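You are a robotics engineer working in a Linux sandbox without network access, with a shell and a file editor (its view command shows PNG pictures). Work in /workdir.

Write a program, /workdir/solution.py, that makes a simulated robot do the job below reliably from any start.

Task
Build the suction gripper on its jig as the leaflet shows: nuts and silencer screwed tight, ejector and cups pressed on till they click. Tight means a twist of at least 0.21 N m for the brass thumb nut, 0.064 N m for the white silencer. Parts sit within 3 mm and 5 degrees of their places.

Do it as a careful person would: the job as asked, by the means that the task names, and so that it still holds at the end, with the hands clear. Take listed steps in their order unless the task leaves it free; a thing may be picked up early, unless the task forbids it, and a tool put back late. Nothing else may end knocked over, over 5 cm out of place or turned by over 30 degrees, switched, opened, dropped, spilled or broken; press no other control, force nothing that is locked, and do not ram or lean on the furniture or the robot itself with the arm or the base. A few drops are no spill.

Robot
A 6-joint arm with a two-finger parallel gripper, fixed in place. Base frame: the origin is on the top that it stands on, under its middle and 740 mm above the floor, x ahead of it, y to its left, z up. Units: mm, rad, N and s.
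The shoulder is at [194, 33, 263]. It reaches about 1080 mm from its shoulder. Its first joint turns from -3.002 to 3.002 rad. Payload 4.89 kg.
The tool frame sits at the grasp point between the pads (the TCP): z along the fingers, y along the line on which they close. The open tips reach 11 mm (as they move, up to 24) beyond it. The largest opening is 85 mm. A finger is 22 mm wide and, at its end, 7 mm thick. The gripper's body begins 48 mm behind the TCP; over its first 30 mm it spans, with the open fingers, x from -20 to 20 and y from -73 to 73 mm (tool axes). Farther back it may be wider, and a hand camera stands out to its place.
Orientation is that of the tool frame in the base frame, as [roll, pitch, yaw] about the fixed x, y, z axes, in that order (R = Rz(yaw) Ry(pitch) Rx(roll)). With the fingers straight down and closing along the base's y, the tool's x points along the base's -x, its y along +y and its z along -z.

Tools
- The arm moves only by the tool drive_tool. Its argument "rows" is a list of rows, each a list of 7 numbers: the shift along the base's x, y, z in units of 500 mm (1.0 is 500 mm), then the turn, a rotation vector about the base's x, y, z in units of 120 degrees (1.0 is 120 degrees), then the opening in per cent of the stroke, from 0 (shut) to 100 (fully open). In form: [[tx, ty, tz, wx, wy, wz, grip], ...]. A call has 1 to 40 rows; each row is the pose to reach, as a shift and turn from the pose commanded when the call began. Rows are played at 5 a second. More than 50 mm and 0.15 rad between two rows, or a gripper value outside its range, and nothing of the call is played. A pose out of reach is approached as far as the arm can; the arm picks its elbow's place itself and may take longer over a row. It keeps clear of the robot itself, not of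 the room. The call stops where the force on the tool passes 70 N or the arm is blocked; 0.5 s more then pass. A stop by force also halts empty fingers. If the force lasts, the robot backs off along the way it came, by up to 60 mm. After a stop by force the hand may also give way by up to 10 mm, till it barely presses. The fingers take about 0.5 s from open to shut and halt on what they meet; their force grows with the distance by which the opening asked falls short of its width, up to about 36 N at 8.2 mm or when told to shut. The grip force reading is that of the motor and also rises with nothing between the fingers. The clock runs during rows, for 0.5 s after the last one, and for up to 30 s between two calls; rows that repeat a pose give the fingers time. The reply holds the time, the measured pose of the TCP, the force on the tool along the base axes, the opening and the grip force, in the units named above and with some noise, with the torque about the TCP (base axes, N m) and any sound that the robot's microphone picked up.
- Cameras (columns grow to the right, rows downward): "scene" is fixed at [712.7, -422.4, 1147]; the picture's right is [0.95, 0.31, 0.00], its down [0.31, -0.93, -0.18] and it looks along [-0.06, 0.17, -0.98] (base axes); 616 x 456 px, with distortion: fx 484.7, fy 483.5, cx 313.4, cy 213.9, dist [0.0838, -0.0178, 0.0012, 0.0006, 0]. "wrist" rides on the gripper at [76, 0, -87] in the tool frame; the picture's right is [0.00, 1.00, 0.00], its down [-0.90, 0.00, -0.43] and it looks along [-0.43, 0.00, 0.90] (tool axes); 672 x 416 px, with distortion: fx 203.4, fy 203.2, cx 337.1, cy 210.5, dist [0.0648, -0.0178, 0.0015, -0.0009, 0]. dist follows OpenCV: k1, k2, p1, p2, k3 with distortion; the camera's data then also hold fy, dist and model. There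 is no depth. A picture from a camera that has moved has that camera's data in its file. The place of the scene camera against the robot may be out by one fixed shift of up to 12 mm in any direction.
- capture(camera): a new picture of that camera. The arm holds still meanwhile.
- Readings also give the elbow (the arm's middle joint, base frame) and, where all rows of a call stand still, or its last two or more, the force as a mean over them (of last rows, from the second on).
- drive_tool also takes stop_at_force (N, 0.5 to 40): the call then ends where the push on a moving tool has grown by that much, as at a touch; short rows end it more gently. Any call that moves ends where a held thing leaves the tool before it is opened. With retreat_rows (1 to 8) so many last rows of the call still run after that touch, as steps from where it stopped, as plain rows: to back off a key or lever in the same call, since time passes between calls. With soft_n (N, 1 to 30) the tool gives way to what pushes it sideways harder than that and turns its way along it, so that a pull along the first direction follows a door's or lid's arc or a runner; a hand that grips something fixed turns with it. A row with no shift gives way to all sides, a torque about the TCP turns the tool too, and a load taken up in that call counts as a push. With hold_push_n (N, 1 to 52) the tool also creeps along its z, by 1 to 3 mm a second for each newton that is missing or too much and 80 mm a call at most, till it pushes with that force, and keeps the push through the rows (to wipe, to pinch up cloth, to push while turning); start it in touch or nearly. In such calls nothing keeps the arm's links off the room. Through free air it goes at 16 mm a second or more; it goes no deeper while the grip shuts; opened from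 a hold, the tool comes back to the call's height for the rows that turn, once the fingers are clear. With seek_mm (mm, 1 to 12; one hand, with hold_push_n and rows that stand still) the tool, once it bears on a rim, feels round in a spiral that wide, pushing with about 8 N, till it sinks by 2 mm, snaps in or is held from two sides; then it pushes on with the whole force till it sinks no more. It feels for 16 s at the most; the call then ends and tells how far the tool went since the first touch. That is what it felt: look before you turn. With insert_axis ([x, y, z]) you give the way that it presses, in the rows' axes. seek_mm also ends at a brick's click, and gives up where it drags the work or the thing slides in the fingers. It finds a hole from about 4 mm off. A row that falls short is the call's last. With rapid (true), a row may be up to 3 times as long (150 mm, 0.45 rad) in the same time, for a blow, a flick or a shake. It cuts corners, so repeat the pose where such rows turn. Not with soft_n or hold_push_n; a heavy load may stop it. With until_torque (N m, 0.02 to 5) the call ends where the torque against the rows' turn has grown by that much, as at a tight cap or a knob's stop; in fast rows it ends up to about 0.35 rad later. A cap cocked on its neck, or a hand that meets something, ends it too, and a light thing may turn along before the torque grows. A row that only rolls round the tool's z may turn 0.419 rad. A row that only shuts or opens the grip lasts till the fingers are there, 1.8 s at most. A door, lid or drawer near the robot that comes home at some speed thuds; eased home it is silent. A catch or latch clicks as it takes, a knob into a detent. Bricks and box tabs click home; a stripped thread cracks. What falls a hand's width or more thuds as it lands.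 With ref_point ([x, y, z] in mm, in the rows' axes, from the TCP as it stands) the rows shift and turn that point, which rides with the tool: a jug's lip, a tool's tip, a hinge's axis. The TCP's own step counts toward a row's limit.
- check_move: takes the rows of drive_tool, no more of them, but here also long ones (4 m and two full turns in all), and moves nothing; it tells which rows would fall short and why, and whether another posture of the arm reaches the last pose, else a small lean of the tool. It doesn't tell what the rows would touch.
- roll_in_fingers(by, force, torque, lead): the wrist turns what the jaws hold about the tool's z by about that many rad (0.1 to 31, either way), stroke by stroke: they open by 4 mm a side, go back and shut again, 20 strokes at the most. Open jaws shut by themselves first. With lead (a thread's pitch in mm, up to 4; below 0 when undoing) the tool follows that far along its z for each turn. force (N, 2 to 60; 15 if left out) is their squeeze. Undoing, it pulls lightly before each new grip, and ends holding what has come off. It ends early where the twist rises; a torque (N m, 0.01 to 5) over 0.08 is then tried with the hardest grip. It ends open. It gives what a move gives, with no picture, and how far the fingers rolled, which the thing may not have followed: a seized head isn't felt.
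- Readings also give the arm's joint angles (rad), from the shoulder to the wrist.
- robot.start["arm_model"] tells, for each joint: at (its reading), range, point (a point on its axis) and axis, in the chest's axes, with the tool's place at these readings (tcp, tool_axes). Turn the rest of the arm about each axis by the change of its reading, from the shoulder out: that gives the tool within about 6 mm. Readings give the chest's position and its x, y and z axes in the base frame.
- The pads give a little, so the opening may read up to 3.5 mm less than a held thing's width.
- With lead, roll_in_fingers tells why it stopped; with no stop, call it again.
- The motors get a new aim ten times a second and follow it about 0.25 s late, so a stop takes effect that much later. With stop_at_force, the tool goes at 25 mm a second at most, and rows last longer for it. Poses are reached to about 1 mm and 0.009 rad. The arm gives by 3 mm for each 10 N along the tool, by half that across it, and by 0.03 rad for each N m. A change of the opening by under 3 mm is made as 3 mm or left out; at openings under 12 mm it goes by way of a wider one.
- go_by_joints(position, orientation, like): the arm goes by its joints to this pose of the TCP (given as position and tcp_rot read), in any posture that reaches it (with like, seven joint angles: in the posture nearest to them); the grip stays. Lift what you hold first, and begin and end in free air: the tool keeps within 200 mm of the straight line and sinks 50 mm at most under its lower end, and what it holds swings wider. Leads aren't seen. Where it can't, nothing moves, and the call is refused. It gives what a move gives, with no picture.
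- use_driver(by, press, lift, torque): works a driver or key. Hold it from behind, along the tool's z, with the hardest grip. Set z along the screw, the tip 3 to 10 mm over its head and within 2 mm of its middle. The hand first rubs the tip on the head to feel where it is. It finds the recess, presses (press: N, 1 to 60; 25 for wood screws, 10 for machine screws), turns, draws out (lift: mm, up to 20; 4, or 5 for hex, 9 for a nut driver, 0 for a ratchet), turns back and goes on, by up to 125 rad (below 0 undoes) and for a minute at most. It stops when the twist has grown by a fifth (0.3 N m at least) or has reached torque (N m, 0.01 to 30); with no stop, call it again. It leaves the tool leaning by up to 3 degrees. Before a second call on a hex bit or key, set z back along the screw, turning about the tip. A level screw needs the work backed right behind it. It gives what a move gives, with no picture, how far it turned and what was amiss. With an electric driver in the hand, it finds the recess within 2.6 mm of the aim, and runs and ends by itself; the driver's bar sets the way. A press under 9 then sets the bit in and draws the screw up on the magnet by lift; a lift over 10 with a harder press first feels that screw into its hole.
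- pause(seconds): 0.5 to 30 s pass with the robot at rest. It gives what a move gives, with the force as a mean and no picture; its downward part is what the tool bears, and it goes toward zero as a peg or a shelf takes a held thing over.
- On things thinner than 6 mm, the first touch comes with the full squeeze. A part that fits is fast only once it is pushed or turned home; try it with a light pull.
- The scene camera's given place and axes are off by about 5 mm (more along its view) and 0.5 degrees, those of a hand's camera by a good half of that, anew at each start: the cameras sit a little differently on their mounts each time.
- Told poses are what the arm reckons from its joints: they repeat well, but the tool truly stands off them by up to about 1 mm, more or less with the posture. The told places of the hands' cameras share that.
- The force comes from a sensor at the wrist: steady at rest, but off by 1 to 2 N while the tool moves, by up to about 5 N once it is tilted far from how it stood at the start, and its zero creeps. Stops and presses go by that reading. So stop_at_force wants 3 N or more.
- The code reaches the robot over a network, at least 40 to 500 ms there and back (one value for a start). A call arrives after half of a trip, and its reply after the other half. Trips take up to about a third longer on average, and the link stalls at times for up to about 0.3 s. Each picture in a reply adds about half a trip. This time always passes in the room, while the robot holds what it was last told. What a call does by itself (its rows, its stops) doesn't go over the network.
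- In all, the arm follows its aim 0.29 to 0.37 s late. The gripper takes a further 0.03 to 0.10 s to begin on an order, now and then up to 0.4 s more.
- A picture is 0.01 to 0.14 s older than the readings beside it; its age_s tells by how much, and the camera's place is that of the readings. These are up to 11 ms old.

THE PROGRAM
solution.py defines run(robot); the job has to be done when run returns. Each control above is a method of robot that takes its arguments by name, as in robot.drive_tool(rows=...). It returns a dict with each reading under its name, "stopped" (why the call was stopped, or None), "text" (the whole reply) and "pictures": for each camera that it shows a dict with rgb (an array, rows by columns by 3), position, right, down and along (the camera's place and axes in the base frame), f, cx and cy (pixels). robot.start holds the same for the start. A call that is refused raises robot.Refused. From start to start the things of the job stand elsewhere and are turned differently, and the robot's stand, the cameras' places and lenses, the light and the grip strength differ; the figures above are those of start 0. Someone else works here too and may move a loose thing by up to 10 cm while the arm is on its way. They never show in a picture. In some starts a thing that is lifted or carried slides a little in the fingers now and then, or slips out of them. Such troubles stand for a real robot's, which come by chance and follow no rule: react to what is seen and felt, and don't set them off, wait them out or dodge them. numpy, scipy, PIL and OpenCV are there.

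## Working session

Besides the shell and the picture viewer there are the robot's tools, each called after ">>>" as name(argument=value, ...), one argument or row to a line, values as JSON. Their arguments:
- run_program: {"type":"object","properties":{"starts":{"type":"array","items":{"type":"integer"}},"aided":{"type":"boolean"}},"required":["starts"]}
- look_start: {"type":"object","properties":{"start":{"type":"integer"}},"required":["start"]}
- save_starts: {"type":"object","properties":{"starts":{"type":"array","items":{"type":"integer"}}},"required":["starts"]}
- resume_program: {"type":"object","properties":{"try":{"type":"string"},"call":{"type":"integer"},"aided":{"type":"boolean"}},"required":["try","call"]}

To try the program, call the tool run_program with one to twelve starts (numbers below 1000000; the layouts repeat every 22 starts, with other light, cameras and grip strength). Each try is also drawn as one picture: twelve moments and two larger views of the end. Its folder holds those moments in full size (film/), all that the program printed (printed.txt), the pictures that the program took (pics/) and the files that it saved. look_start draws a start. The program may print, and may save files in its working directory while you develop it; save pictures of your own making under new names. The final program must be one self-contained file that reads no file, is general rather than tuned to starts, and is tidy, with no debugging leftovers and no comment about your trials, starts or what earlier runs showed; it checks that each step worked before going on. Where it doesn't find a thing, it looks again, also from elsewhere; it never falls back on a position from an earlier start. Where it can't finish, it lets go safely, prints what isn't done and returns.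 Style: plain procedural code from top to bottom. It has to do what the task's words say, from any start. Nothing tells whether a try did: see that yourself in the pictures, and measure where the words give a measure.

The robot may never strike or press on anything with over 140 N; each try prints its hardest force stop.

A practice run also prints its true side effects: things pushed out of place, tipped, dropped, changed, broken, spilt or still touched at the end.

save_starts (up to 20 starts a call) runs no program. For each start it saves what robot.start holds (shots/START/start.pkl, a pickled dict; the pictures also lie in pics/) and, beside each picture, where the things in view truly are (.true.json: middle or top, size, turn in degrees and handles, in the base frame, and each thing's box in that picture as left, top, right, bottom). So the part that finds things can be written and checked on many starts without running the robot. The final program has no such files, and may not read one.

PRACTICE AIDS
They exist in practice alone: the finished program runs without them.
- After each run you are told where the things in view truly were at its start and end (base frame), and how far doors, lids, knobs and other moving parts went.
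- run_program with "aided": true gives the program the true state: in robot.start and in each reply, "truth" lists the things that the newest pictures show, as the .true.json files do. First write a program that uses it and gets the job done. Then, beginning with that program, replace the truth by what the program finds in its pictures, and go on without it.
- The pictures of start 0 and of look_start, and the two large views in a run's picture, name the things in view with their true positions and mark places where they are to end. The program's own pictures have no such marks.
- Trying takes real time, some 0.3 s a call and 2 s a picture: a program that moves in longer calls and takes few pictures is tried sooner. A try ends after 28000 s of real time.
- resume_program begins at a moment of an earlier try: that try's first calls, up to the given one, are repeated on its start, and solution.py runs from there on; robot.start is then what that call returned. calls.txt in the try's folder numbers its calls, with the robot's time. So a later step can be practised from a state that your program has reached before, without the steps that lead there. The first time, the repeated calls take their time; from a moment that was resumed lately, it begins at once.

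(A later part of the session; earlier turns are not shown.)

```bash
cd /workdir && cat src/b_arm.py && cat /tmp/look_at.txt
```

```text
# ---------------------------------------------------------------- the arm

SHOULDER = np.array([60.0, 0.0, 263.0])  # where the first two axes cross
UPPER, FORE, SIDESTEP, WRIST, HAND = 425.0, 392.0, 134.0, 100.0, 242.0
JOINT_LOW = np.array([-2.9, -0.5, 0.07, -1.1, 0.35, -3.0])
JOINT_HIGH = np.array([2.9, 1.9, 2.78, 4.7, 2.8, 3.0])


class Trouble(Exception):
    """A step did not work out."""


def joints_for(pose):
    """The six joint angles for a pose of the tool, elbow up, or None where it is out of reach."""
    z = pose[:3, 2]
    wrist = pose[:3, 3] - HAND * z - SHOULDER
    out = np.hypot(wrist[0], wrist[1])
    if out < SIDESTEP + 5:
        return None
    base = np.arctan2(wrist[1], wrist[0]) - np.arcsin(SIDESTEP / out)
    ahead, left = heading(base), heading(base + np.pi / 2)
    link = unit(np.cross(z, left))
    reach = wrist - WRIST * link - SIDESTEP * left
    bend = (reach @ reach - UPPER ** 2 - FORE ** 2) / (2 * UPPER * FORE)
    if abs(bend) > 1:
        return None
    elbow = np.arccos(bend)
    lift = np.arctan2(reach @ ahead, reach[2]) - np.arctan2(FORE * np.sin(elbow), UPPER + FORE * bend)
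    return np.array([base, lift, elbow, lift + elbow - np.arctan2(-link[2], link @ ahead),
                     np.arccos(z @ left), np.arctan2(pose[:3, 1] @ link, -pose[:3, 0] @ link)])


def in_range(q):
    return q is not None and (q >= JOINT_LOW).all() and (q <= JOINT_HIGH).all()


def arm_at(q):
    """The tool's pose at these joint angles, and balls (centres, radii) that cover the arm."""
    ahead, left = heading(q[0]), heading(q[0] + np.pi / 2)
    elbow = SHOULDER + UPPER * (np.sin(q[1]) * ahead + np.cos(q[1]) * UP)
    wrist = elbow + FORE * (np.sin(q[1] + q[2]) * ahead + np.cos(q[1] + q[2]) * UP)
    dip = q[1] + q[2] - q[3]
    link = np.cos(dip) * ahead - np.sin(dip) * UP
    z = np.cos(q[4]) * left + np.sin(q[4]) * np.cross(left, link)
    x = -np.cos(q[5]) * link + np.sin(q[5]) * np.cross(link, z)
    neck = wrist + SIDESTEP * left + WRIST * link
    rods = [(SHOULDER + 138 * left, elbow + 138 * left, 52, 16), (SHOULDER + 100 * left, SHOULDER + 158 * left, 62, 3),
            (elbow + 7 * left, elbow + 150 * left, 60, 5), (elbow + 7 * left, wrist + 7 * left, 42, 14),
            (wrist - 15 * left, wrist + 134 * left, 45, 6), (neck - 115 * link, neck, 43, 5), (neck - 20 * z, neck + 60 * z, 42, 3)]
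    centres = np.concatenate([np.linspace(a, b, count) for a, b, _, count in rods])
    radii = np.concatenate([np.full(count, r) for _, _, r, count in rods])
    return frame(neck + HAND * z, np.stack([x, np.cross(z, x), z], 1)), centres, radii


def fixtures():
    return [(form, W[name]) for name, form in (('jig', JIG), ('board', BOARD)) if name in W]


def scenery(but=None):
    """The jig, the board and the parts on the bench, as (shape, pose) pairs."""
    return fixtures() + [(SHAPES[t['kind']], t['pose']) for t in W['things'] if t is not but and t is not W['held']]


def room(but=None):
    leaflet = [(LEAFLET_ROOM, W['leaflet'] @ LEAFLET_LEAN)] if 'leaflet' in W else []
    return scenery(but) + leaflet + [(STAND, np.eye(4))]


def gap(points, others, radii=0.0, enough=25.0):
    """The least distance, up to enough, of balls at these points from the (shape, pose) pairs."""
    radii, best = np.broadcast_to(radii, len(points)), enough
    for form, pose in others:
        local = (points - pose[:3, 3]) @ pose[:3, :3]
        near = (np.abs(local - form['middle']) - form['half']).max(1) - radii < best
        if near.any():
            best = min(best, (distance(form, local[near]) - radii[near]).min())
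    return best


def arm_gap(pose, others):
    """The room that the arm's links have at this pose of the tool; very little where it is out of reach."""
    q = joints_for(pose)
    if not in_range(q):
        return -1000.0
    _, centres, radii = arm_at(q)
    return min(gap(centres[19:], others, radii[19:], 40.0), (centres[:, 2] - radii).min(),
               gap(centres[:19], [o for o in others if o[0] is not STAND], radii[:19], 40.0))


def hand_points(opening):
    """Points on the hand and on what it holds, in the tool's frame."""
    points = hand_shape(opening)['points']
    if W['held'] is not None:
        points = np.concatenate([points, apply(W['in_hand'], SHAPES[W['held']['kind']]['points'][::4])])
    return points


def note_reply(reply):
    W['reply'] = reply
    W['tool'] = frame(reply['position'], Rotation.from_euler('xyz', reply['tcp_rot']).as_matrix())
    W['opening'] = float(np.clip(reply['grip_width'], 0, 85))
    return reply


def drive(poses, **options):
    """Plays the poses as rows. W['aim'] follows the pose that the robot has been told."""
    for first in range(0, len(poses), 40):
        aim, part = W['aim'], poses[first:first + 40]
        rows = [np.r_[(p[:3, 3] - aim[:3, 3]) / 500, turn_of(p[:3, :3] @ aim[:3, :3].T) / np.radians(120),
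                      np.clip(W['grip'] / 0.85, 0, 100)].tolist() for p in part]
        reply = note_reply(W['robot'].drive_tool(rows=rows, **options))
        off = inverse(part[-1]) @ W['tool']
        astray = np.abs(off[:3, 3]).max() > 1.2 or np.abs(turn_of(off[:3, :3])).max() > 0.011
        W['aim'] = W['tool'] if reply['stopped'] or astray else part[-1]
        if reply['stopped']:
            break
    return reply


def straight(start, end, step=45.0):
    shift, spin = end[:3, 3] - start[:3, 3], turn_of(end[:3, :3] @ start[:3, :3].T)
    count = int(np.ceil(max(np.linalg.norm(shift) / step, np.linalg.norm(spin) / 0.13, 1)))
    return [frame(start[:3, 3] + shift * k / count, turn(spin * k / count) @ start[:3, :3]) for k in range(1, count + 1)]


def move(goal, step=45.0, **options):
    return drive(straight(W['aim'], goal, step), **options)


def set_grip(opening):
    W['grip'] = opening
    return drive([W['aim']] * 3)


def settle(goal):
    """Goes to a pose nearby and trims off what the motors' coarse steps leave."""
    move(goal)
    for _ in range(3):
        off, spin = goal[:3, 3] - W['tool'][:3, 3], turn_of(goal[:3, :3] @ W['tool'][:3, :3].T)
        if np.linalg.norm(off[:2]) < 0.55 and abs(off[2]) < 1 and np.abs(spin).max() < 0.0065:
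            break
        move(shifted(turned(W['aim'], 0.7 * spin, W['aim'][:3, 3]), 0.7 * off))


def swept(start, end):
    """Rows from one pose to another with all joints turning evenly."""
    a, b = joints_for(start), joints_for(end)
    fine = [arm_at(q)[0] for q in np.linspace(a, b, 3 + int(np.abs(b - a).max() / 0.015))]
    rows = [start]
    for last, pose in zip(fine, fine[1:]):
        step = inverse(rows[-1]) @ pose
        if np.linalg.norm(step[:3, 3]) > 47 or np.trace(step[:3, :3]) < 1 + 2 * np.cos(0.14):
            rows.append(last)
    return rows[1:] + [end]


def raised(pose, height):
    """The pose lifted to that height, drawn in or pushed out as far as reaching it takes."""
    high = shifted(pose, max(0, height - pose[2, 3]) * UP)
    outward = unit((pose[:3, 3] - SHOULDER) * (1, 1, 0))
    for by in (0, -15, 15, -30, 30, -60, 60, -100, 100, -150):
        if in_range(joints_for(shifted(high, by * outward))):
            return shifted(high, by * outward)
    return pose


def route(start, goal, opening):
    """Rows that lead clear of everything known: up, across and down, as low as that can be done."""
    points, others, best = hand_points(opening), room(), (-np.inf, None)
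    low = max(start[2, 3], goal[2, 3]) if W['held'] is None else 0
    if joints_for(start) is None or joints_for(goal) is None:
        return None
    for height in [0] + [h for h in (70, 100, 130, 160, 200, 260, 330, 400) if h > low]:
        a, b = raised(start, height), raised(goal, height)
        across = swept(a, b)
        least = 12.0
        for pose in [a] + [p for one, two in zip([a] + across, across) for p in straight(one, two, 25.0)]:
            hand = apply(pose, points)
            reach = arm_gap(pose, others)
            least = min(least, gap(hand, others, enough=12.0), hand[:, 2].min(), 12.0 if reach == -1000 else reach + 4)
            if least < best[0]:
                break
        if least > best[0] + 1:
            best = least, [p for p in straight(start, a) if a[2, 3] > start[2, 3]] + across + straight(b, goal)
        if least >= 11:
            break
    return best[1] if best[0] > 2 else None


def travel(goal, opening=None):
    """Takes the tool to a pose in free air; empty fingers go to the given opening on the way."""
    rows = route(W['aim'], goal, max(W['opening'], opening or 0))
    if rows is None:
        raise Trouble('there is no clear way for the arm')
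    if opening is not None and W['held'] is None:
        if opening > W['opening'] + 1 and len(rows) > 3:
            drive(rows[:2])
            rows = rows[2:]
        W['grip'] = opening
    stopped = drive(rows)['stopped']
    if stopped:
        raise Trouble('the arm was stopped on its way: ' + stopped)
    if W['aim'] is not rows[-1]:
        move(goal)


def look():
    """A picture from the hand camera, once the arm is at rest."""
    drive([W['aim']])
    return make_view(W['robot'].capture(camera='wrist')['pictures']['wrist'], W['tool'], W['opening'])


def look_at(point, distance, earlier=()):
    """A picture of the point from that far off, from another side than the earlier views."""
    others, here, options = room(), joints_for(W['aim']), []
    for lean in (0.0, -0.3, 0.3, -0.6):
        for yaw in np.arange(24) * np.pi / 12:
            axes = tool_axes(yaw, lean)
            sight = axes @ W['mount'][:3, 2]
            tool = frame(point - distance * sight - axes @ W['mount'][:3, 3], axes)
            q = joints_for(tool)
            if in_range(q):
                alike = sum(max(0, 0.65 - angle_between(sight, point - camera(v)[:3, 3])) for v in earlier)
                options.append((np.abs(q - here) @ (1, 1, 1, 0.5, 0.5, 0.3) + 3 * abs(lean) + 8 * alike, tool))
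    hand = hand_points(85 if W['held'] is None else W['opening'])
    for _, tool in sorted(options, key=lambda option: option[0]):
        eye = (tool @ W['mount'])[:3, 3]
        blind = any(hidden(form, apply(inverse(pose), [point * (1, 1, 0) + 60 * UP]), apply(inverse(pose), eye))[0] for form, pose in others)
        if not blind and arm_gap(tool, others) > 12 and gap(apply(tool, hand), others) > 15 and route(W['aim'], tool, 85):
            travel(tool, 85)
            return look()
    raise Trouble('there is no place to look from')
```

```bash
cd /workdir && cat src/c_fit.py src/d_find.py
```

```text
# ---------------------------------------------------------------- pictures and edge fitting

def make_view(picture, tool=None, opening=85.0):
    """A picture with its camera; with the tool's pose given, it is one of the hand camera."""
    axes = np.stack([picture['right'], picture['down'], picture['along']], 1)
    rgb = np.asarray(picture['rgb'], np.float32)
    return {'image': cv2.GaussianBlur(rgb, (0, 0), 0.7), 'told': frame(picture['position'], turn(turn_of(axes))),
            'focal': np.array([picture['f'], picture.get('fy', picture['f'])]),
            'centre': np.array([picture['cx'], picture['cy']]), 'dist': np.array(picture.get('dist', np.zeros(5)), float),
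            'tool': tool, 'hand': None if tool is None else hand_shape(opening, False)}


def camera(view):
    return view['told'] if view['tool'] is None else view['told'] @ W['eye']


def project(view, points):
    c = apply(inverse(camera(view)), points)
    xy = np.clip(c[..., :2] / np.maximum(c[..., 2:], 1e-3), -2.0, 2.0)
    x, y = xy[..., 0], xy[..., 1]
    k1, k2, p1, p2, k3 = view['dist']
    r = np.minimum(x * x + y * y, 3.6)
    gain = 1 + r * (k1 + r * (k2 + r * k3))
    pixels = np.stack([x * gain + 2 * p1 * x * y + p2 * (r + 2 * x * x), y * gain + p1 * (r + 2 * y * y) + 2 * p2 * x * y], -1)
    return np.where((c[..., 2:] > 20) & (r[..., None] < 3.6), pixels * view['focal'] + view['centre'], -99.0)


def rays(view, pixels):
    bent = (np.asarray(pixels, float) - view['centre']) / view['focal']
    k1, k2, p1, p2, k3 = view['dist']
    x, y = bent[..., 0], bent[..., 1]
    for _ in range(8):
        r = np.minimum(x * x + y * y, 3.6)
        gain = 1 + r * (k1 + r * (k2 + r * k3))
        x, y = ((bent[..., 0] - 2 * p1 * x * y - p2 * (r + 2 * x * x)) / gain,
                (bent[..., 1] - p1 * (r + 2 * y * y) - 2 * p2 * x * y) / gain)
    return unit(np.stack([x, y, np.ones_like(x)], -1) @ camera(view)[:3, :3].T)


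def at_height(view, pixels, z):
    eye, d = camera(view)[:3, 3], rays(view, pixels)
    return eye + d * ((z - eye[2]) / np.minimum(d[..., 2:], -1e-3))


def in_picture(view, pixels, margin=3):
    rows, columns = view['image'].shape[:2]
    return (pixels >= margin).all(-1) & (pixels < (columns - 1 - margin, rows - 1 - margin)).all(-1)


def covered(view, points, others=()):
    """Whether the hand or one of the other (shape, pose) pairs hides each point."""
    eye = camera(view)[:3, 3]
    out = np.zeros(len(points), bool)
    for form, pose in list(others) + ([] if view['tool'] is None else [(view['hand'], view['tool'])]):
        back = inverse(pose)
        out |= hidden(form, apply(back, points), apply(back, eye), 0.8 if form is view['hand'] else -0.5)
    return out


def seen_edges(form, pose, view, others=(), pixels_apart=2.0):
    """The shape's visible edge points: in the base frame, in the picture, and their normals there."""
    eye = apply(inverse(pose), camera(view)[:3, 3])
    spacing = pixels_apart * np.linalg.norm(eye - form['middle']) / view['focal'][0]
    points, tangents = outline(form, eye, spacing)
    ahead, points = apply(pose, points + 0.2 * tangents), apply(pose, points)
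    pixels = project(view, points)
    along = unit(project(view, ahead) - pixels)
    keep = in_picture(view, pixels) & ~covered(view, points, others)
    return points[keep], pixels[keep], np.stack([-along[keep, 1], along[keep, 0]], 1)


def sample(image, pixels):
    maps = np.ascontiguousarray(pixels, np.float32)
    return cv2.remap(image, maps, None, cv2.INTER_LINEAR, borderMode=cv2.BORDER_REPLICATE)


def find_edges(view, pixels, normals, spread):
    """For each point the offset along its normal to the likeliest edge, and that edge's strength from 0 to 1."""
    offsets = np.arange(-np.ceil(2 * spread) - 1.5, np.ceil(2 * spread) + 1.6, 0.5)
    line = pixels[:, None] + offsets[:, None] * normals[:, None]
    aside = np.stack([-normals[:, 1], normals[:, 0]], 1)[:, None]
    colour = sum(sample(view['image'], line + k * aside) for k in (-1, 0, 1)) / 3
    slope = np.linalg.norm(colour[:, 2:] - colour[:, :-2], axis=2)
    left, mid, right = slope[:, :-2], slope[:, 1:-1], slope[:, 2:]
    strength = np.where((mid >= left) & (mid > right), mid ** 2 / (mid ** 2 + 6.0 ** 2), 0)
    best = np.argmax(strength * (1 + 0.1 * np.log1p(mid)) * np.exp(-0.5 * (offsets[2:-2] / (spread + 0.5)) ** 2), 1)
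    pick = np.arange(len(pixels)), best
    fine = 0.25 * (left[pick] - right[pick]) / np.minimum(left[pick] - 2 * mid[pick] + right[pick], -1e-6)
    return offsets[2:-2][best] + np.clip(fine, -0.3, 0.3), strength[pick]


def edge_terms(form, pose, view, others, spread):
    """Edge points, their pixel offsets, weights, and how many pixels each moves for a mm along each base axis."""
    points, pixels, normals = seen_edges(form, pose, view, others)
    if not len(points):
        return points, np.zeros(0), np.zeros(0), points
    offset, strength = find_edges(view, pixels, normals, spread)
    rate = np.stack([((project(view, points + 0.1 * e) - pixels) * normals).sum(1) / 0.1 for e in np.eye(3)], 1)
    return points, offset, strength / (1 + (offset / spread) ** 2) ** 2, np.clip(rate, -10, 10)


LYING = (50, 50, 0.3, 0.002, 0.002, 1)  # how freely a fit may shift and turn a thing: along, then about x, y, z
STANDING = (50, 50, 0.3, 0.002, 0.002, 0.002)
LOOSE = (30, 30, 30, 0.6, 0.6, 0.6)
COARSE, FINE = (4, 4, 3, 2, 2, 1.3, 1, 0.8, 0.8), (2, 1.5, 1, 0.8, 0.8)


def fit(form, pose, views, freedom, others=(), spreads=COARSE, axes=np.eye(3)):
    """Draws the shape's edges onto those of the pictures. Gives the pose and the share of edges that match."""
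    total, share = np.zeros(6), 0.0
    for spread in spreads:
        pivot = apply(pose, form['middle'])
        points, offset, weight, rate = map(np.concatenate, zip(*[edge_terms(form, pose, v, others, spread) for v in views]))
        if len(points) < 10:
            return pose, 0.0
        share = float(weight.mean())
        rows = np.c_[rate @ axes, np.cross(points - pivot, rate) @ axes]
        weight = weight / max(spread, 1.0) ** 2
        stiff = 1 / np.square(freedom)
        step = np.linalg.solve(rows.T @ (rows * weight[:, None]) + np.diag(stiff), rows.T @ (weight * offset) - stiff * total)
        total += step
        pose = shifted(turned(pose, axes @ step[3:], pivot), axes @ step[:3])
    return pose, share
# ---------------------------------------------------------------- colours

def ramp(values, none, full):
    return np.clip((values - none) / (full - none), 0, 1)


def layers(view):
    """Per pixel: lightness and warmth against the bench's tone, and how well the colour suits each thing."""
    if view.get('tone') is not W['tone']:
        red, green, blue = np.moveaxis(np.log(view['image'] + 10) - W['tone'], 2, 0).astype(np.float32)
        light, warm, yellow = (red + green + blue) / 3, red - blue, green - (red + blue) / 2
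        grey = ramp(warm, -0.04, -0.11) * ramp(warm, -0.42, -0.32)
        gold = ramp(yellow, 0.07, 0.14)
        glare = ramp(view['image'].max(2), 240, 250) * ramp(light, 0.12, 0.22) * ramp(abs(yellow), 0.1, 0.06)
        view['tone'], view['layers'] = W['tone'], {
            'light': light, 'jig': ramp(warm, -0.05, -0.45) * ramp(warm, -1.0, -0.75), 'nut': gold, 'sleeve': gold, 'cup': ramp(warm, -0.65, -0.9),
            'bench': ramp(abs(warm), 0.1, 0.06) * ramp(abs(yellow), 0.05, 0.03) * ramp(light, -0.8, -0.55),
            'board': ramp(warm, 0.15, 0.28) * ramp(abs(yellow - 0.03), 0.1, 0.06),
            'ejector': ramp(yellow, -0.05, -0.14) * ramp(warm, 0.05, 0.25),
            'rail': np.maximum(grey * ramp(light, -0.1, -0.35), ramp(light, -0.75, -1.05) * ramp(abs(warm), 0.45, 0.3)),
            'spine': np.maximum(grey * ramp(light, -0.8, -0.45), glare),
            'silencer': np.maximum(grey * ramp(light, -0.45, -0.1), glare)}
    return view['layers']


def note_bench_tone(views):
    ring = apply(W['jig'], [(x, y * s, 0) for x in range(-140, 141, 10) for y in (120, 135, 150) for s in BOTH])
    tones = [sample(v['image'], project(v, ring)[None])[0][in_picture(v, project(v, ring)) & ~covered(v, ring)] for v in views]
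    W['tone'] = np.log(np.median(np.concatenate(tones), 0) + 10)


def clear_sight(view, others):
    """1 for the pixels that show the bench, 0 where the hand or one of these stands in the way."""
    rows, columns = view['image'].shape[:2]
    pixels = np.stack(np.meshgrid(np.arange(1.5, columns, 4), np.arange(1.5, rows, 4)), -1)
    blind = covered(view, at_height(view, pixels.reshape(-1, 2), 11.0), others).reshape(pixels.shape[:2])
    return cv2.erode(cv2.resize(1 - np.float32(blind), (columns, rows)).round(), np.ones((5, 5)))


# ---------------------------------------------------------------- finding the jig, the board and the leaflet

def top_marks(form, values, step):
    """Points on the shape's top and on the bench around it, each with the value that goes with its height."""
    x, y = [np.arange(step / 2 - reach, reach, step) for reach in step * np.ceil((form['half'][:2] + 20) / step)]
    points = np.stack(np.broadcast_arrays(x[:, None], y, 0.0), -1).reshape(-1, 3)
    expected = np.zeros(len(points))
    for height, value in values:
        inside = distance(form, points * (1, 1, 0) + (height - 0.5) * UP) < 0
        points[inside, 2], expected[inside] = height, value
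    return points, expected


def jig_marks(step):
    return (*top_marks(JIG, ((10, 1.0), (40, 0.45), (56, 0.25)), step), 'jig')


def leaflet_marks():
    """Points on the lowest row of the leaflet's pictures and on the bench before it, with their lightness."""
    x, z = [a.ravel() for a in np.meshgrid(np.arange(-204.0, 205, 12), np.arange(-30.0, 100, 12))]
    dark = (z > 17) & (z < 84) & (abs(x - 99) < 40) | (np.hypot((x + 100) / 40, (z - 46) / 24) < 1)
    return np.where(z[:, None] > 0, apply(LEAFLET_LEAN, np.c_[x, 0 * x, z]), np.c_[x, z, 0 * x]), np.where(dark, -1.0, 0.1 * (z > 0)), 'light'


def likeness(view, marks, places, blur):
    """How well the picture correlates with the marks (points, values, layer) at each place (x, y, yaw)."""
    points, expected, layer = marks
    image, scores = cv2.GaussianBlur(layers(view)[layer], (0, 0), blur), []
    sight = cv2.GaussianBlur(clear_sight(view, ()), (0, 0), blur) ** 4
    for chunk in np.array_split(places, 1 + len(places) // 500):
        spun = (points[:, 0] + 1j * points[:, 1]) * np.exp(1j * chunk[:, 2:]) + chunk[:, :1] + 1j * chunk[:, 1:2]
        pixels = project(view, np.stack(np.broadcast_arrays(spun.real, spun.imag, points[:, 2]), -1))
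        seen = in_picture(view, pixels) * sample(sight, pixels) + 1e-6
        a, b = [c - (seen * c).sum(1, keepdims=True) / seen.sum(1, keepdims=True) for c in (sample(image, pixels), expected)]
        spread = ((seen * a * a).mean(1) + 0.1 * expected.var()) * expected.var()
        scores.append((seen * a * b).mean(1) / np.sqrt(spread))
    return np.concatenate(scores)


def search(views, marks, around, reach, step):
    """The best pose for the marks and its score, within reach (x, y, yaw) of a pose, coarse to fine."""
    best, score = around, 0.0
    for _ in range(3):
        grid = np.stack(np.meshgrid(*[np.arange(-r, r + s / 2, s) for r, s in zip(reach, step)]), -1).reshape(-1, 3)
        places = np.c_[apply(best, grid * (1, 1, 0))[:, :2], yaw_of(best) + grid[:, 2]]
        blurs = [max(0.4 * step[0], 4.0) * v['focal'][0] / np.linalg.norm(camera(v)[:3, 3] - best[:3, 3]) for v in views]
        scores = np.array([likeness(v, marks, places, blur) for v, blur in zip(views, blurs)])
        pick = np.argmax((np.maximum(scores, 0) ** 2).sum(0))
        best, score = flat(places[pick, 0], places[pick, 1], 0, places[pick, 2]), scores[:, pick].max()
        reach, step = np.multiply(step, 4 / 3), np.divide(step, 3)
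    return best, score


def find_jig(views):
    return search(views, jig_marks(26), flat(550, 0), (550, 800, np.pi / 2), (25, 25, 0.3))


def find_board(views):
    """The board lies beside one short side of the jig."""
    marks = (*top_marks(BOARD, ((8, 1.0),), 20), 'board')
    return max((search(views, marks, W['jig'] @ flat(0, 0, 0, yaw) @ flat(340, 0), (100, 160, 0.3), (20, 20, 0.15))
                for yaw in (0, np.pi)), key=lambda found: found[1])


def find_leaflet(views):
    """The leaflet stands behind one long side of the jig and faces it."""
    return max((search(views, leaflet_marks(), W['jig'] @ flat(0, 0, 0, yaw) @ flat(0, 220), (240, 105, 0.3), (15, 15, 0.1))
                for yaw in (0, np.pi)), key=lambda found: found[1])


def calibrate(views):
    """Finds the jig's pose and, with it, how the hand camera truly sits on its mount. Says whether the views agree."""
    jig, sightings = W['jig'], []
    for view in views:
        pose, share = fit(JIG, jig, [view], (10, 10, 10, 0.03, 0.03, 0.1))
        if share < 0.55 and len(seen_edges(JIG, jig, view)[0]) > 150:
            pose, _ = search([view], jig_marks(10), jig, (32, 32, 0.12), (8, 8, 0.06))
            pose, share = fit(JIG, pose, [view], (10, 10, 10, 0.03, 0.03, 0.1), spreads=(8, 8, 6, 5) + COARSE + FINE)
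        points, pixels, _ = seen_edges(JIG, pose, view, pixels_apart=8)
        if share > 0.5 and len(points) > 35:
            sightings.append((view, apply(inverse(pose), points), pixels))

    def misfit(x):
        W['jig'], W['eye'] = jig @ flat(x[0], x[1], 0, x[2] / 100), frame(x[3:6], turn(x[6:] / 100))
        return np.concatenate([(project(v, apply(W['jig'], p)) - u).ravel() for v, p, u in sightings] + [x[3:6] / 3, x[6:]])

    rest = misfit(least_squares(misfit, np.zeros(9), loss='soft_l1').x)
    return len(sightings) > 2 and np.abs(rest).mean() < 0.5
```

```bash
cd /workdir && cat src/d_parts.py src/e_grip.py; cat devfoot.py; cat mk.sh
```

```text
# ---------------------------------------------------------------- finding the parts

BODIES = {kind: [shape(boxes=SHAPES[kind]['boxes'][:1], step=4)['points']] for kind in ('spine', 'rail', 'ejector')}
BODIES.update({kind: [shape(rounds=SHAPES[kind]['rounds'][a:b], step=3)['points'] for a, b in pieces] for kind, pieces in (
    ('nut', [(1, 2)]), ('silencer', [(0, 1), (1, 3)]), ('sleeve', [(0, 1)]), ('cup', [(0, 1), (1, 4)]))})
TILTS = {'nut': (0.3, 0.81, 1.57, 2.85, np.pi), 'silencer': (np.pi / 2, np.pi), 'sleeve': (0.4, np.pi / 2),
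         'cup': (0.45, 0.94, 1.57, 2.2, 2.65, np.pi)}
CELL = 2.5


def body_points(kind):
    """Points around the bulging pieces of a part that have its own colour."""
    return np.concatenate(BODIES[kind])


def middle_of(thing):
    return apply(thing['pose'], SHAPES[thing['kind']]['middle'])


def floor_under(points):
    """The height of the bench, the jig's plate or the board under each point."""
    floor = np.zeros(points.shape[:-1])
    for form, pose in fixtures():
        _, _, _, top, half_x, half_y = form['boxes'][0]
        floor[(np.abs(apply(inverse(pose), points)[..., :2]) < (half_x, half_y)).all(-1)] = top
    return floor


def resting(kind, place, axes):
    """The part's pose with these axes and its middle over the place, lowered until it touches."""
    pose = frame(np.r_[place[:2], 0], axes) @ frame(-SHAPES[kind]['middle'])
    points = apply(pose, SHAPES[kind]['points'][::3])
    return shifted(pose, (floor_under(points) - points[:, 2]).max() * UP)


def colour_match(kind, pose, views):
    """How much better the colour suits the part inside its outline than around it, how well the part is seen,
    and the level shift that would centre it on the patch of colour."""
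    total, weight, shift = 0.0, 0.0, np.zeros(3)
    points = apply(pose, body_points(kind))
    middle, splits = points.mean(0), np.cumsum([len(piece) for piece in BODIES[kind]])[:-1]
    for view in views:
        pixels = project(view, np.concatenate([points, [middle, middle + (1, 0, 0), middle + (0, 1, 0)]]))
        pixels, rates, framed = pixels[:-3], (pixels[-2:] - pixels[-3]).T, in_picture(view, pixels).mean()
        if pixels.min() < -90 or framed < 0.3:
            continue
        size = view['focal'][0] / np.linalg.norm(camera(view)[:3, 3] - middle)
        rim = 2 + int(4 * size)
        (left, top), (right, bottom) = np.maximum(pixels.min(0) - rim - 1, 0).astype(int), (pixels.max(0) + rim + 2).astype(int)
        colour, sight = layers(view)[kind][top:bottom, left:right], view['sight'][top:bottom, left:right]
        mask = np.zeros(colour.shape, np.uint8)
        for piece in np.split(pixels - (left, top), splits):
            cv2.fillConvexPoly(mask, cv2.convexHull(np.int32(8 * piece)), 1, cv2.LINE_8, 3)
        inside = mask * sight
        around = (cv2.dilate(mask, cv2.getStructuringElement(cv2.MORPH_ELLIPSE, (2 * rim + 1,) * 2)) - mask) * sight
        share = (inside.sum() / (mask.sum() + 1) * framed) ** 2 * size * -unit(middle - camera(view)[:3, 3])[2]
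        total += share * ((colour * inside).sum() / (inside.sum() + 1) - (colour * around).sum() / (around.sum() + 1))
        weight += share
        patch, own = cv2.moments(colour * (inside + around)), cv2.moments(inside)
        if min(patch['m00'], own['m00']) > 3:
            off = [patch[m] / patch['m00'] - own[m] / own['m00'] for m in ('m10', 'm01')]
            shift[:2] += share * np.clip(np.linalg.lstsq(rates, off)[0], -8, 8)
    return total / (weight + 0.05), weight, shift / (weight + 0.05)


def colour_spots(kind, views, centre, reach):
    """Places (x, y, yaw) near the centre where a patch of the part's size and colour is seen from above."""
    body = body_points(kind)
    half, height = np.ptp(body, axis=0)[:2] / 2, 0.6 * body[:, 2].max()
    x, y = [np.arange(-r - half[0], r + half[0], CELL) for r in reach]
    grid = apply(centre, np.stack(np.broadcast_arrays(x, y[:, None], 0.0), -1))
    grid[..., 2] = floor_under(grid) + height
    total, weight = np.zeros(grid.shape[:2]), np.full(grid.shape[:2], 0.02)
    for view in views:
        pixels = project(view, grid)
        seen = in_picture(view, pixels) * sample(view['sight'], pixels) * (200 / np.linalg.norm(grid - camera(view)[:3, 3], axis=2)) ** 2
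        total, weight = total + seen * sample(layers(view)[kind], pixels), weight + seen
    span = np.arange(-np.ceil(np.hypot(*half) / CELL) - 5, np.ceil(np.hypot(*half) / CELL) + 6) * CELL
    yaws, answers = np.arange(0, np.pi, np.pi if kind in ROUND else 7 / half[0]), []
    for yaw in yaws:
        spun = (span + 1j * span[:, None]) * np.exp(-1j * yaw)
        out = abs(spun) - half[0] if kind in ROUND else np.maximum(abs(spun.real) - half[0], abs(spun.imag) - half[1])
        inside, around = out < 0, (out > 3) & (out < 11)
        answers.append(cv2.filter2D(np.float32(total / weight), -1, np.float32(inside / inside.sum() - around / around.sum())))
    best, spots = np.max(answers, 0), []
    while best.max() > 0.17 and len(spots) < 16:
        at = np.unravel_index(np.argmax(best), best.shape)
        spots.append((*grid[at][:2], yaw_of(centre) + yaws[np.argmax([a[at] for a in answers])]))
        best[np.linalg.norm(grid - grid[at], axis=2) < 1.6 * half[1]] = 0
    return spots


def ways_to_lie(kind, yaw):
    """Groups of axes that the part may rest with, one group for each tilt, the upright one first."""
    if kind in ROUND:
        return [[np.eye(3)]] + [[turn(t * heading(h)) for h in np.arange(0, 6.2, 0.39 if t < 3 else 7)] for t in TILTS[kind]]
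    rolls = [(0, 0, 0), (np.pi / 2, 0, 0), (-np.pi / 2, 0, 0)] + (kind == 'ejector') * [(np.pi, 0, 0)]
    return [[turn(yaw * UP) @ turn(roll)] for roll in rolls]


def rated(kind, pose, share, views, bonus=1.0):
    colour, seen, _ = colour_match(kind, pose, views)
    return {'kind': kind, 'pose': pose, 'score': bonus * max(colour, 0) * share ** 0.6, 'colour': colour, 'share': share,
            'seen': seen, 'placed': False}


def identify(kind, spot, views, others):
    """The likeliest pose of a part of this kind at the spot, as a thing with a score."""
    form, upright, tried = SHAPES[kind], resting(kind, spot, turn(spot[2] * UP)), []
    views = sorted(views, key=lambda view: -colour_match(kind, upright, [view])[1])[:3]

    def centred(pose):
        shift = colour_match(kind, pose, views)[2] if form['half'].max() < 50 else 0
        return resting(kind, apply(pose, form['middle']) + shift, pose[:3, :3])

    for group in ways_to_lie(kind, spot[2]):
        place = apply(centred(centred(resting(kind, spot, group[0]))), form['middle'])
        poses = sorted((resting(kind, place, axes) for axes in group), key=lambda p: -colour_match(kind, p, views)[0])
        poses = [centred(centred(pose)) for pose in poses[:4]]
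        tried += sorted(((colour_match(kind, pose, views)[0], pose) for pose in poses), key=lambda pair: -pair[0])[:2]
        if tried[0][0] < 0.1:
            break
    things = []
    for _, pose in tried[:1] + sorted(tried[1:], key=lambda pair: -pair[0])[:5 * (tried[0][0] > 0.1)]:
        pose, _ = fit(form, pose, views, LYING, others, (3, 2, 2, 1.3))
        pose, share = fit(form, resting(kind, apply(pose, form['middle']), pose[:3, :3]), views, LYING, others, (1, 0.8))
        things.append(rated(kind, pose, share, views, 1.0 if things else 1.06))
    things.sort(key=lambda t: -t['score'])
    if sum(colour_match(kind, things[0]['pose'], [view])[1] > 0.6 for view in views) > 1:
        things += [rated(kind, *fit(form, t['pose'], views, LOOSE, others, (3, 2, 2) + FINE), views, 0.92) for t in things[:3]]
    return max(things, key=lambda t: t['score'])


def scan(views, centre, reach):
    """Finds the loose parts within reach (x, y) of a pose anew. What the views do not show is kept as it was."""
    fixed = [(form, pose) for form, pose in room() if not any(pose is t['pose'] for t in loose())]
    held = [] if W['held'] is None else [W['held']['kind']]
    for view in views:
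        view['sight'] = clear_sight(view, fixed + [(SHAPES[kind], view['tool'] @ W['in_hand']) for kind in held])

    def within(place):
        return (np.abs(apply(inverse(centre), np.r_[place[:2], 0])[:2]) < reach).all()

    kept = [t for t in W['things'] if t['placed'] or t is W['held'] or not within(middle_of(t))
            or colour_match(t['kind'], t['pose'], views)[1] < 0.3]
    found, new = [], []
    for kind in COUNTS:
        if sum(t['placed'] for t in W['things'] if t['kind'] == kind) < COUNTS[kind]:
            for spot in colour_spots(kind, views, centre, reach):
                taken = [(SHAPES[t['kind']], t['pose']) for t in found if t['score'] > 0.3 and t['kind'] not in ROUND]
                if within(spot) and gap(np.array([[*spot[:2], 8]]), taken) > 3:
                    found.append(identify(kind, spot, views, fixed))
    for thing in sorted(found, key=lambda t: -t['score']):
        if thing['score'] > 0.15 and not any(overlap(thing, other) for other in new):
            new.append(thing)
    W['things'] = [t for t in kept if t['placed'] or t is W['held'] or not any(overlap(t, other) for other in new)] + new


def loose(kind=None):
    return [t for t in W['things'] if not t['placed'] and t is not W['held'] and kind in (None, t['kind'])]


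def overlap(one, other):
    """Whether two things would fill much of the same space."""
    for a, b in ((one, other), (other, one)):
        core = SHAPES[a['kind']]['middle'] + 0.6 * (body_points(a['kind'])[::4] - SHAPES[a['kind']]['middle'])
        if (distance(SHAPES[b['kind']], apply(inverse(b['pose']) @ a['pose'], core)) < 0).mean() > 0.15:
            return True
    return np.linalg.norm(middle_of(one) - middle_of(other)) < 14
# ---------------------------------------------------------------- gripping

GRIPS = {  # width between the pads, height of the gripped point on the part's axis, its depth behind the finger tips
    'spine': (44, 10, 6.5), 'rail': (30, 10, 3.5), 'ejector': (30, 15, 8), 'nut': (29.5, 10.5, 6),
    'silencer': (22, 21, 8), 'sleeve': (21, 11, 6), 'cup': (40, 24, 10)}
HOVER = 50.0


def lowest(kind, pose):
    return apply(pose, SHAPES[kind]['points'])[:, 2].min()


def grip_pose(kind, pose, axes):
    """The tool's pose for a grip with these axes, no deeper than keeps the pads off what the part rests on."""
    width, height, depth = GRIPS[kind]
    point = apply(pose, (0, 0, height))
    depth = min(depth, (point[2] - lowest(kind, pose) - 2.0 - 11 * abs(axes[2, 0])) / -axes[2, 2])
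    return frame(point - axes[:, 2] * (tip_reach(width) - depth), axes)


def hand_gap(tool, openings, others):
    """The room that the hand has at this pose, and on its way straight down to it."""
    points = apply(tool, np.concatenate([hand_shape(opening)['points'] for opening in openings]))
    return min(gap(points + rise * UP, others, enough=8.0) for rise in (0, 20)), points[:, 2].min()


def reachable(tool, others):
    return min(arm_gap(tool, others), arm_gap(shifted(tool, HOVER * UP), others)) > 4


def wrist_cost(tool):
    """Small for poses that are near the present one and well inside the wrist's range."""
    q = joints_for(tool)
    return 0.1 * abs(q[5] - joints_for(W['aim'])[5]) + max(0, abs(q[5]) - 2.2)


def best_grip(thing, yaws, leans):
    """The grip with the most room among these yaws and leans, the first leans preferred; None if none is clear."""
    kind, others, best = thing['kind'], room(thing), (-np.inf, None)
    width = GRIPS[kind][0]
    for lean in leans:
        for yaw in yaws:
            tool = grip_pose(kind, thing['pose'], tool_axes(yaw, lean))
            if reachable(tool, others):
                space, height = hand_gap(tool, (width, width + 12), others)
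                score = min(space, 6) - wrist_cost(tool) - 5 * abs(lean - leans[0])
                if min(space, height) > 0.5 and score > best[0]:
                    best = score, tool
        if best[0] > 4 - 5 * abs(lean - leans[0]):
            break
    return best[1]


# ================= dev harness
import pickle, time, traceback, os
np.set_printoptions(suppress=True, precision=2, linewidth=200)
def pp(T): return f"{T[:3,3].round(2)} yaw {np.degrees(yaw_of(T)):.2f} ax {T[:3,2].round(3)}"
_print=print; _log=[]
def print(*a,**k):
    if not _log: _log.append(open('log.txt','w'))
    _print(*a,file=_log[0],flush=True)
KIND={'spine':'spine','rail':'rail','ejector':'ejector','nut':'nut','silencer':'silencer','sleeve':'sleeve','cup':'cup'}
class Spy:
    def __init__(s, robot, n=0): s.r=robot; s.n=n; s.start=robot.start; s.Refused=robot.Refused; s.truth=robot.start.get('truth'); s.verbose=False
    def __getattr__(s, name):
        def call(**kw):
            r=getattr(s.r,name)(**kw); s.n+=1
            if name=='capture':
                s.truth=r.get('truth')
                P=dict(r['pictures'][kw['camera']]); P['tcp']=W['tool'][:3,3]; P['R']=W['tool'][:3,:3]; P['w']=W['opening']; P['truth']=s.truth; P['camera']=kw['camera']
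                P['state']={k:v for k,v in W.items() if k in('jig','board','leaflet','eye','things','held','in_hand')}
                pickle.dump(P,open(f'v{s.n:03d}.pkl','wb'))
                print(f'   #{s.n} capture',kw['camera'])
            elif 'position' in r and s.verbose is not None and (s.verbose or len(kw)>1 or name!='drive_tool' or r['stopped'] or 'heard' in r['text'] or 'out of reach' in r['text']):
                o={k:v for k,v in kw.items() if k!='rows'}
                t=r['text']; extra=[l.replace('the force on the tool changed by as much as was asked','FORCE').split('; the commanded pose')[0][:400] for l in t.split('\n') if l.split(':')[0] not in('clock','position','tcp_rot','force','torque','grip_width','finger_force','joint angles','elbow','chest position','chest axes','truth','mean force',"joints allow a turn about the tool's z of")]
                print(f"   #{s.n} {name[:5]} {len(kw.get('rows',[]))} {o or ''} t{r['clock']} p{r['position']} F{r['force']} T{r['torque']} w{r['grip_width']}/{r['finger_force']}",*extra,{k:r[k] for k in r if not k.startswith(('stopped','out of','fingers','strokes','heard','the tool went')) and k not in('stopped','text','clock','position','tcp_rot','force','torque','grip_width','finger_force','joint angles','elbow','chest position','chest axes','truth','pictures','mean force',"joints allow a turn about the tool's z of")} or '')
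            return r
        return call
def checkpoint(name):
    S={k:v for k,v in W.items() if k!='robot'}; S['_n']=W['robot'].n
    pickle.dump(S,open(f'ck_{name}.pkl','wb')); print('== checkpoint',name,'call',W['robot'].n)
def restore(robot,path):
    S=pickle.load(open(path,'rb')); W.update(S); W['robot']=Spy(robot,S['_n']); note_reply(robot.start)
def begin(robot):
    W.clear(); W.update(robot=Spy(robot),eye=np.eye(4),held=None,things=[],grip=85.0); note_reply(robot.start); W['aim']=W['tool']
def truths(kind=None):
    return [t for t in W['robot'].truth or [] if kind is None or t['name'].endswith(kind)]
def tell(kind,near=None):
    for t in truths(kind):
        if near is None or np.linalg.norm(np.array(t['centre'][:2])-near[:2])<60: print('      truth',kind,t['centre'],t['yaw'],t['tilt'],t['foot_top_z'])
def seed(truth):
    for t in truth:
        k=t['name'].split()[-1]; c=np.array(t['centre'],float); yaw=np.radians(t['yaw'])
        if k=='leaflet': W['leaflet']=flat(c[0],c[1],0,yaw)@flat(0,-96); continue
        if k not in SHAPES or any(x['kind']==k and np.linalg.norm(apply(x['pose'],SHAPES[k]['middle'])-c)<8 for x in W['things']): continue
        if t['tilt']<5: pose=flat(c[0],c[1],t['foot_top_z'][0],yaw+(np.pi/2 if k=='rail' else 0))
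        else: pose=frame(c,turn(swing(UP,heading(yaw-np.pi/2))*t['tilt']/90))@frame(-SHAPES[k]['middle'])
        W['things'].append({'kind':k,'pose':pose})
#!/bin/bash
# dev build: src + dev harness + experiment
cd /workdir; (for f in src/[a-z]_*.py; do cat $f; echo; echo; done; cat devfoot.py; cat "$@") > solution.py
```

```bash
cd /workdir && cat x1.py x7.py; cat dv.py mock0.py t12.py
```

```text
def thing(kind,near=None):
    c=[t for t in W['things'] if t['kind']==kind and not t.get('placed')]
    return min(c,key=lambda t:np.linalg.norm(t['pose'][:2,3]-(near if near is not None else W['jig'][:2,3])))
def xpick(t,yaws=None,leans=(0,)):
    k=t['kind']; w=GRIPS[k][0]
    if yaws is None: yaws=np.arange(72)*np.pi/36 if k in ROUND else yaw_of(t['pose'])+np.array([0,np.pi])
    g=best_grip(t,yaws,leans); print('PICK',k,pp(t['pose']),'grip',pp(g))
    travel(shifted(g,HOVER*UP),w+12); v=look()
    p,s=fit(SHAPES[k],t['pose'],[v],LYING,scenery(t)); print('  fit',pp(p),s); tell(k,p[:3,3])
    g=(shifted(g,apply(p,(0,0,GRIPS[k][1]))-apply(t['pose'],(0,0,GRIPS[k][1]))) if k in ROUND and tilt_of(p)<.1 else p@inverse(t['pose'])@g); t['pose']=p
    settle(shifted(g,20*UP)); move(shifted(W['aim'],-20*UP),step=8,stop_at_force=6); print('  at',pp(W['tool']),'want',pp(g))
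    set_grip(0); W['held']=t; W['in_hand']=inverse(W['tool'])@p
    move(shifted(W['aim'],HOVER*UP),step=20); xhand()
def xhand(v=None):
    v=v or look(); t=W['held']; k=t['kind']
    p,s=fit(SHAPES[k],W['tool']@W['in_hand'],[v],(3,3,3,.03,.05,.03),axes=W['tool'][:3,:3]); print('  inhand was',pp(W['in_hand']),'fit',pp(inverse(W['tool'])@p),s,'world',pp(p)); tell(k,p[:3,3])
    W['in_hand'][1,3]=0 if k in ROUND and False else W['in_hand'][1,3]
    return v
def xgoal(goal,yaws):
    k=W['held']['kind']; w=GRIPS[k][0]; best=(-99,None)
    ih=W['in_hand']
    for y in yaws:
        part=goal@flat(0,0,0,y); tool=part@inverse(ih)
        if reachable(tool,room()):
            sp,h=hand_gap(tool,(w,w+10),room()); sc=min(sp,6)-wrist_cost(tool)
            if sc>best[0]: best=sc,part
    print('  goal score',best[0]); return best[1]
def xput(goal,yaws,entry,base=None):
    t=W['held']; k=t['kind']
    part=xgoal(goal,yaws); print('PUT',k,pp(part))
    travel(shifted(part@inverse(W['in_hand']),(entry+30)*UP)); v=xhand()
    if base is not None:
        form,pose=base
        p,s=fit(form,pose,[v],LYING,[o for o in scenery() if o[1] is not pose]+[(SHAPES[k],W['tool']@W['in_hand'])],FINE); print('  base',pp(pose),'->',pp(p),s)
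        part=p@inverse(pose)@part
    tool=part@inverse(W['in_hand'])
    settle(shifted(tool,(entry+4)*UP)); print('  off',pp(inverse(part)@W['tool']@W['in_hand']))
    move(shifted(W['aim'],-(entry+6)*UP),step=4,stop_at_force=5); print('  end',pp(inverse(part)@W['tool']@W['in_hand']))
    return part
def xseek(part,force=10,mm=4):
    drive([W['aim']]*3,hold_push_n=force,seek_mm=mm); print('  seek end',pp(inverse(part)@W['tool']@W['in_hand']))
def xrelease():
    t=W['held']; k=t['kind']; t['pose']=W['tool']@W['in_hand']
    set_grip(GRIPS[k][0]+10); W['held']=None
    move(shifted(W['aim'],HOVER*UP),step=20); v=look()
    p,s=fit(SHAPES[k],t['pose'],[v],(5,5,2,.02,.02,.1),scenery(t)); print('  released',pp(t['pose']),'fit',pp(p),s); tell(k,p[:3,3]); t['pose']=p
ALL=np.arange(24)*np.pi/12; TWO=(0,np.pi)
def xstage(t,spot):
    k=t['kind']; part=xgoal(flat(*spot),ALL); tool=part@inverse(W['in_hand'])
    travel(shifted(tool,15*UP)); move(shifted(tool,-2*UP),step=4,stop_at_force=4); xrelease()
def depth(part): return (inverse(part)@W['tool']@W['in_hand'])[2,3]
def roll(**kw):
    r=note_reply(W['robot'].roll_in_fingers(**kw)); W['aim']=W['tool']; W['grip']=W['opening']; look(); return r
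def unhand(t,pose):
    t['pose']=pose; t['placed']=True; W['held']=None; move(shifted(W['aim'],HOVER*UP),step=20)
def rows_of(poses):
    aim=W['aim']
    return [np.r_[(p[:3, 3] - aim[:3, 3]) / 500, turn_of(p[:3, :3] @ aim[:3, :3].T) / np.radians(120),50].tolist() for p in poses]
def chk(poses):
    r=W['robot'].check_move(rows=rows_of(poses)); return r['text'].split('truth')[0][:600]
def unload(zero=0):
    for i in range(5):
        f=W['reply']['force'][2]-zero
        if f<2.5: break
        move(shifted(W['aim'],0.28*f*UP))
    W['aim']=W['tool']
def taps(part,entry,offsets,force=3):
    tool=part@inverse(W['in_hand']); W['robot'].verbose=None
    for o in offsets:
        move(shifted(tool,np.r_[o,entry+3])); 
        r=move(shifted(W['aim'],-9*UP),step=1.5,stop_at_force=force); e=inverse(part)@W['tool']@W['in_hand']
        print('tap',o,(part[:3,:3]@e[:3,3]).round(1),r['force'],bool(r['stopped']),r.get('heard',''))
        move(shifted(W['aim'],(entry+3-e[2,3])*UP),step=4)
def run(robot):
    begin(robot); W['mount']=inverse(W['tool'])@make_view(robot.start['pictures']['wrist'])['told']
    scene=make_view(robot.start['pictures']['scene'])
    jig,s=find_jig(scene); print('jig',pp(jig),s); W['jig']=jig
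    travel(raised(W["aim"],400))
    v=look_at(jig[:3,3],540)
    if os.getcwd()=='/tmp/m': v=scene
    jig,s=search(v,painted(JIG, JIG_TONES, 13, 20),jig,(40,40,0.2),(10,10,0.07)); print('jig',pp(jig),s); W['jig']=jig
    b,s=find_board(v,jig); print('board',pp(inverse(jig)@b),s); W['board']=b
    l,s=max((find_leaflet(u,jig) for u in (v,scene)),key=lambda f:f[1]); print('leaflet',pp(l),s); W['leaflet']=l
    if (inverse(jig)@b)[0,3]<0: jig=W['jig']=jig@flat(0,0,0,np.pi)
    views=[]
    for _ in range(3): views.append(look_at(apply(jig,(0,0,35)),230,views))
    if v is not scene: W['jig'],s=calibrate(W['jig'],views); print(pp(W['jig']),s,W['eye'][:3,3],turn_of(W['eye'][:3,:3]))
    for x,y,d in ((-280,-130,330),(-280,80,330),(0,0,330),(300,-100,330),(300,100,330),(480,0,330),(300,0,200),(150,-150,200),(-270,-150,200)):
        try: look_at(apply(W['jig'],(x,y,0)),d)
        except Trouble as e: print(e,x,y)
import pickle, json, glob, sys, time
from mont import mont
for _f in sorted(glob.glob('/workdir/src/[a-y]_*.py')): exec(compile(open(_f).read(),_f,'exec'),globals())
W['eye']=np.eye(4)
np.set_printoptions(suppress=True,precision=2,linewidth=170)
def pk(f):
    P=pickle.load(open(f,'rb')); return make_view(P,frame(P['tcp'],P['R']),P['w'])
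def overlay(view,items,others=(),zoom=3,box=None,pad=15):
    E=[seen_edges(f,p,view,others)[1] for f,p in items]; A=np.concatenate(E+[np.zeros((0,2))])
    if box is None:
        if len(A)==0: return np.zeros((50,50,3),np.uint8)
        box=np.r_[np.maximum(A.min(0)-pad,0),A.max(0)+pad].astype(int)
    im=view['image'][box[1]:box[3],box[0]:box[2],::-1].clip(0,255).astype(np.uint8)
    if zoom>20: zoom=zoom/max(im.shape[:2])
    im=cv2.resize(im,None,fx=zoom,fy=zoom,interpolation=cv2.INTER_CUBIC)
    for k,e in enumerate(E):
      for u in e: cv2.circle(im,tuple(np.round(((u-box[:2]+.5)*zoom-.5)*8).astype(int)),6,[(0,255,0),(255,0,255),(0,255,255)][k%3],-1,cv2.LINE_AA,3)
    return im
def pp(T): return f"{T[:3,3].round(2)} yaw {np.degrees(yaw_of(T)):.2f} ax {T[:3,2].round(3)}"
def pks(f):
    P=pickle.load(open(f,'rb')); W.update(P['state']); v=make_view(P,frame(P['tcp'],P['R']),P['w']) if P['camera']=='wrist' else make_view(P); v['truth']=P['truth']; v['raw']=np.asarray(P['rgb']); return v
def crop(v,point,half=45,zoom=4):
    u=np.round(project(v,np.array(point,float))).astype(int); im=cv2.copyMakeBorder(v['raw'][...,::-1].copy(),200,200,200,200,0)
    return cv2.resize(im[u[1]+200-half:u[1]+200+half,u[0]+200-half:u[0]+200+half],None,fx=zoom,fy=zoom,interpolation=cv2.INTER_CUBIC)
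import kin
def true_things(s):
    out=[]
    for t in kin.truth(s%22):
        k=t['name'].split()[-1]; c=np.array(t['centre'],float); yaw=np.radians(t['yaw'])
        if k not in SHAPES: continue
        if t['tilt']<5: pose=flat(c[0],c[1],t['foot_top_z'][0],yaw+(np.pi/2 if k=='rail' else 0))
        else: pose=frame(c,turn(swing(UP,heading(yaw+np.pi))*t['tilt']/90))@frame(-SHAPES[k]['middle'])
        out.append({'kind':k,'pose':pose,'tilt':t['tilt'],'c':c})
    return out
def true_leaflet(s):
    L=[t for t in kin.truth(s%22) if t['name']=='leaflet']
    return flat(*L[0]['centre'][:2],0,np.radians(L[0]['yaw']))@flat(0,-96) if L else None
import pickle,sys,numpy as np,os,runpy
from scipy.spatial.transform import Rotation as Rot
G=runpy.run_path('solution.py'); os.makedirs('/tmp/m',exist_ok=True); os.chdir('/tmp/m')
class R:
    Refused=Exception
    def __init__(s,n):
        s.start=pickle.load(open(f'/workdir/shots/{n}/start.pkl','rb')); s.p=np.array(s.start['position']); s.R=Rot.from_euler('xyz',s.start['tcp_rot']).as_matrix()
        P=s.start['pictures']['wrist']; s.m=s.R.T@np.stack([P['position']-s.p,P['right'],P['down'],P['along']],1)
    def drive_tool(s,rows,**k):
        s.p=s.p+500*np.array(rows[-1][:3]); s.R=Rot.from_rotvec(np.radians(120)*np.array(rows[-1][3:6])).as_matrix()@s.R
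        return dict(s.start,position=s.p.round(1),tcp_rot=Rot.from_matrix(s.R).as_euler('xyz'),text='')
    def capture(s,camera):
        a=s.R@s.m; print(s.p.round(),s.R[:,2].round(1),s.R[:,0].round(1)); return {'pictures':{'wrist':dict(s.start['pictures']['wrist'],position=s.p+a[:,0],right=a[:,1],down=a[:,2],along=a[:,3])}}
for n in map(int,sys.argv[1:]): print('==',n); G['run'](R(n))
from dv import *
D=pickle.load(open('cal2.pkl','rb'))
def report(s,things,full=True):
    T=true_things(s); out=[]; ok=[]
    for t in things:
        m=middle_of(t); c=[x for x in T if x['kind']==t['kind'] and np.linalg.norm(x['c']-m)<14]
        d=f"{t['kind']}({m[0]:.0f},{m[1]:.0f}) {t['score']:.2f}={t['colour']:.2f}*{t['share']:.2f} T{np.degrees(tilt_of(t['pose'])):.0f}"
        if not c: out.append('FALSE '+d); continue
        c=c[0]; T.remove(c) if False else T.pop([x is c for x in T].index(True)); e=np.linalg.norm((c['c']-m)[:2]); ok.append(t['score'])
        if e>2.5 or abs(np.degrees(tilt_of(t['pose']))-c['tilt'])>10 or t['score']<0.3 or (t['kind']=='silencer' and c['pose'][:3,2]@t['pose'][:3,2]<0.9): out.append(f"{d} true T{c['tilt']} e{e:.1f} {c['pose'][:3,2]@t['pose'][:3,2]:.1f}")
    if full: out+=[f"MISS {x['kind']}{x['c']}" for x in T]
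    print(s,len(ok),'median %.2f'%np.median(ok),*out,sep='\n    ' if 0 else ' | ')
if __name__=='__main__':
  for s in D:
    F=sorted(glob.glob(f'runs/023_start{s}/v*.pkl')); V=[pks(x) for x in F]
    W['jig'],W['eye'],W['board']=D[s]; W['leaflet']=true_leaflet(s); W['things']=[]; note_bench_tone(V[1:4]); t=time.time()
    scan(V[1:10],W['jig']@flat(50,0),(620,290)); print('%.1f s'%(time.time()-t),end=' '); report(s,W['things'])
```

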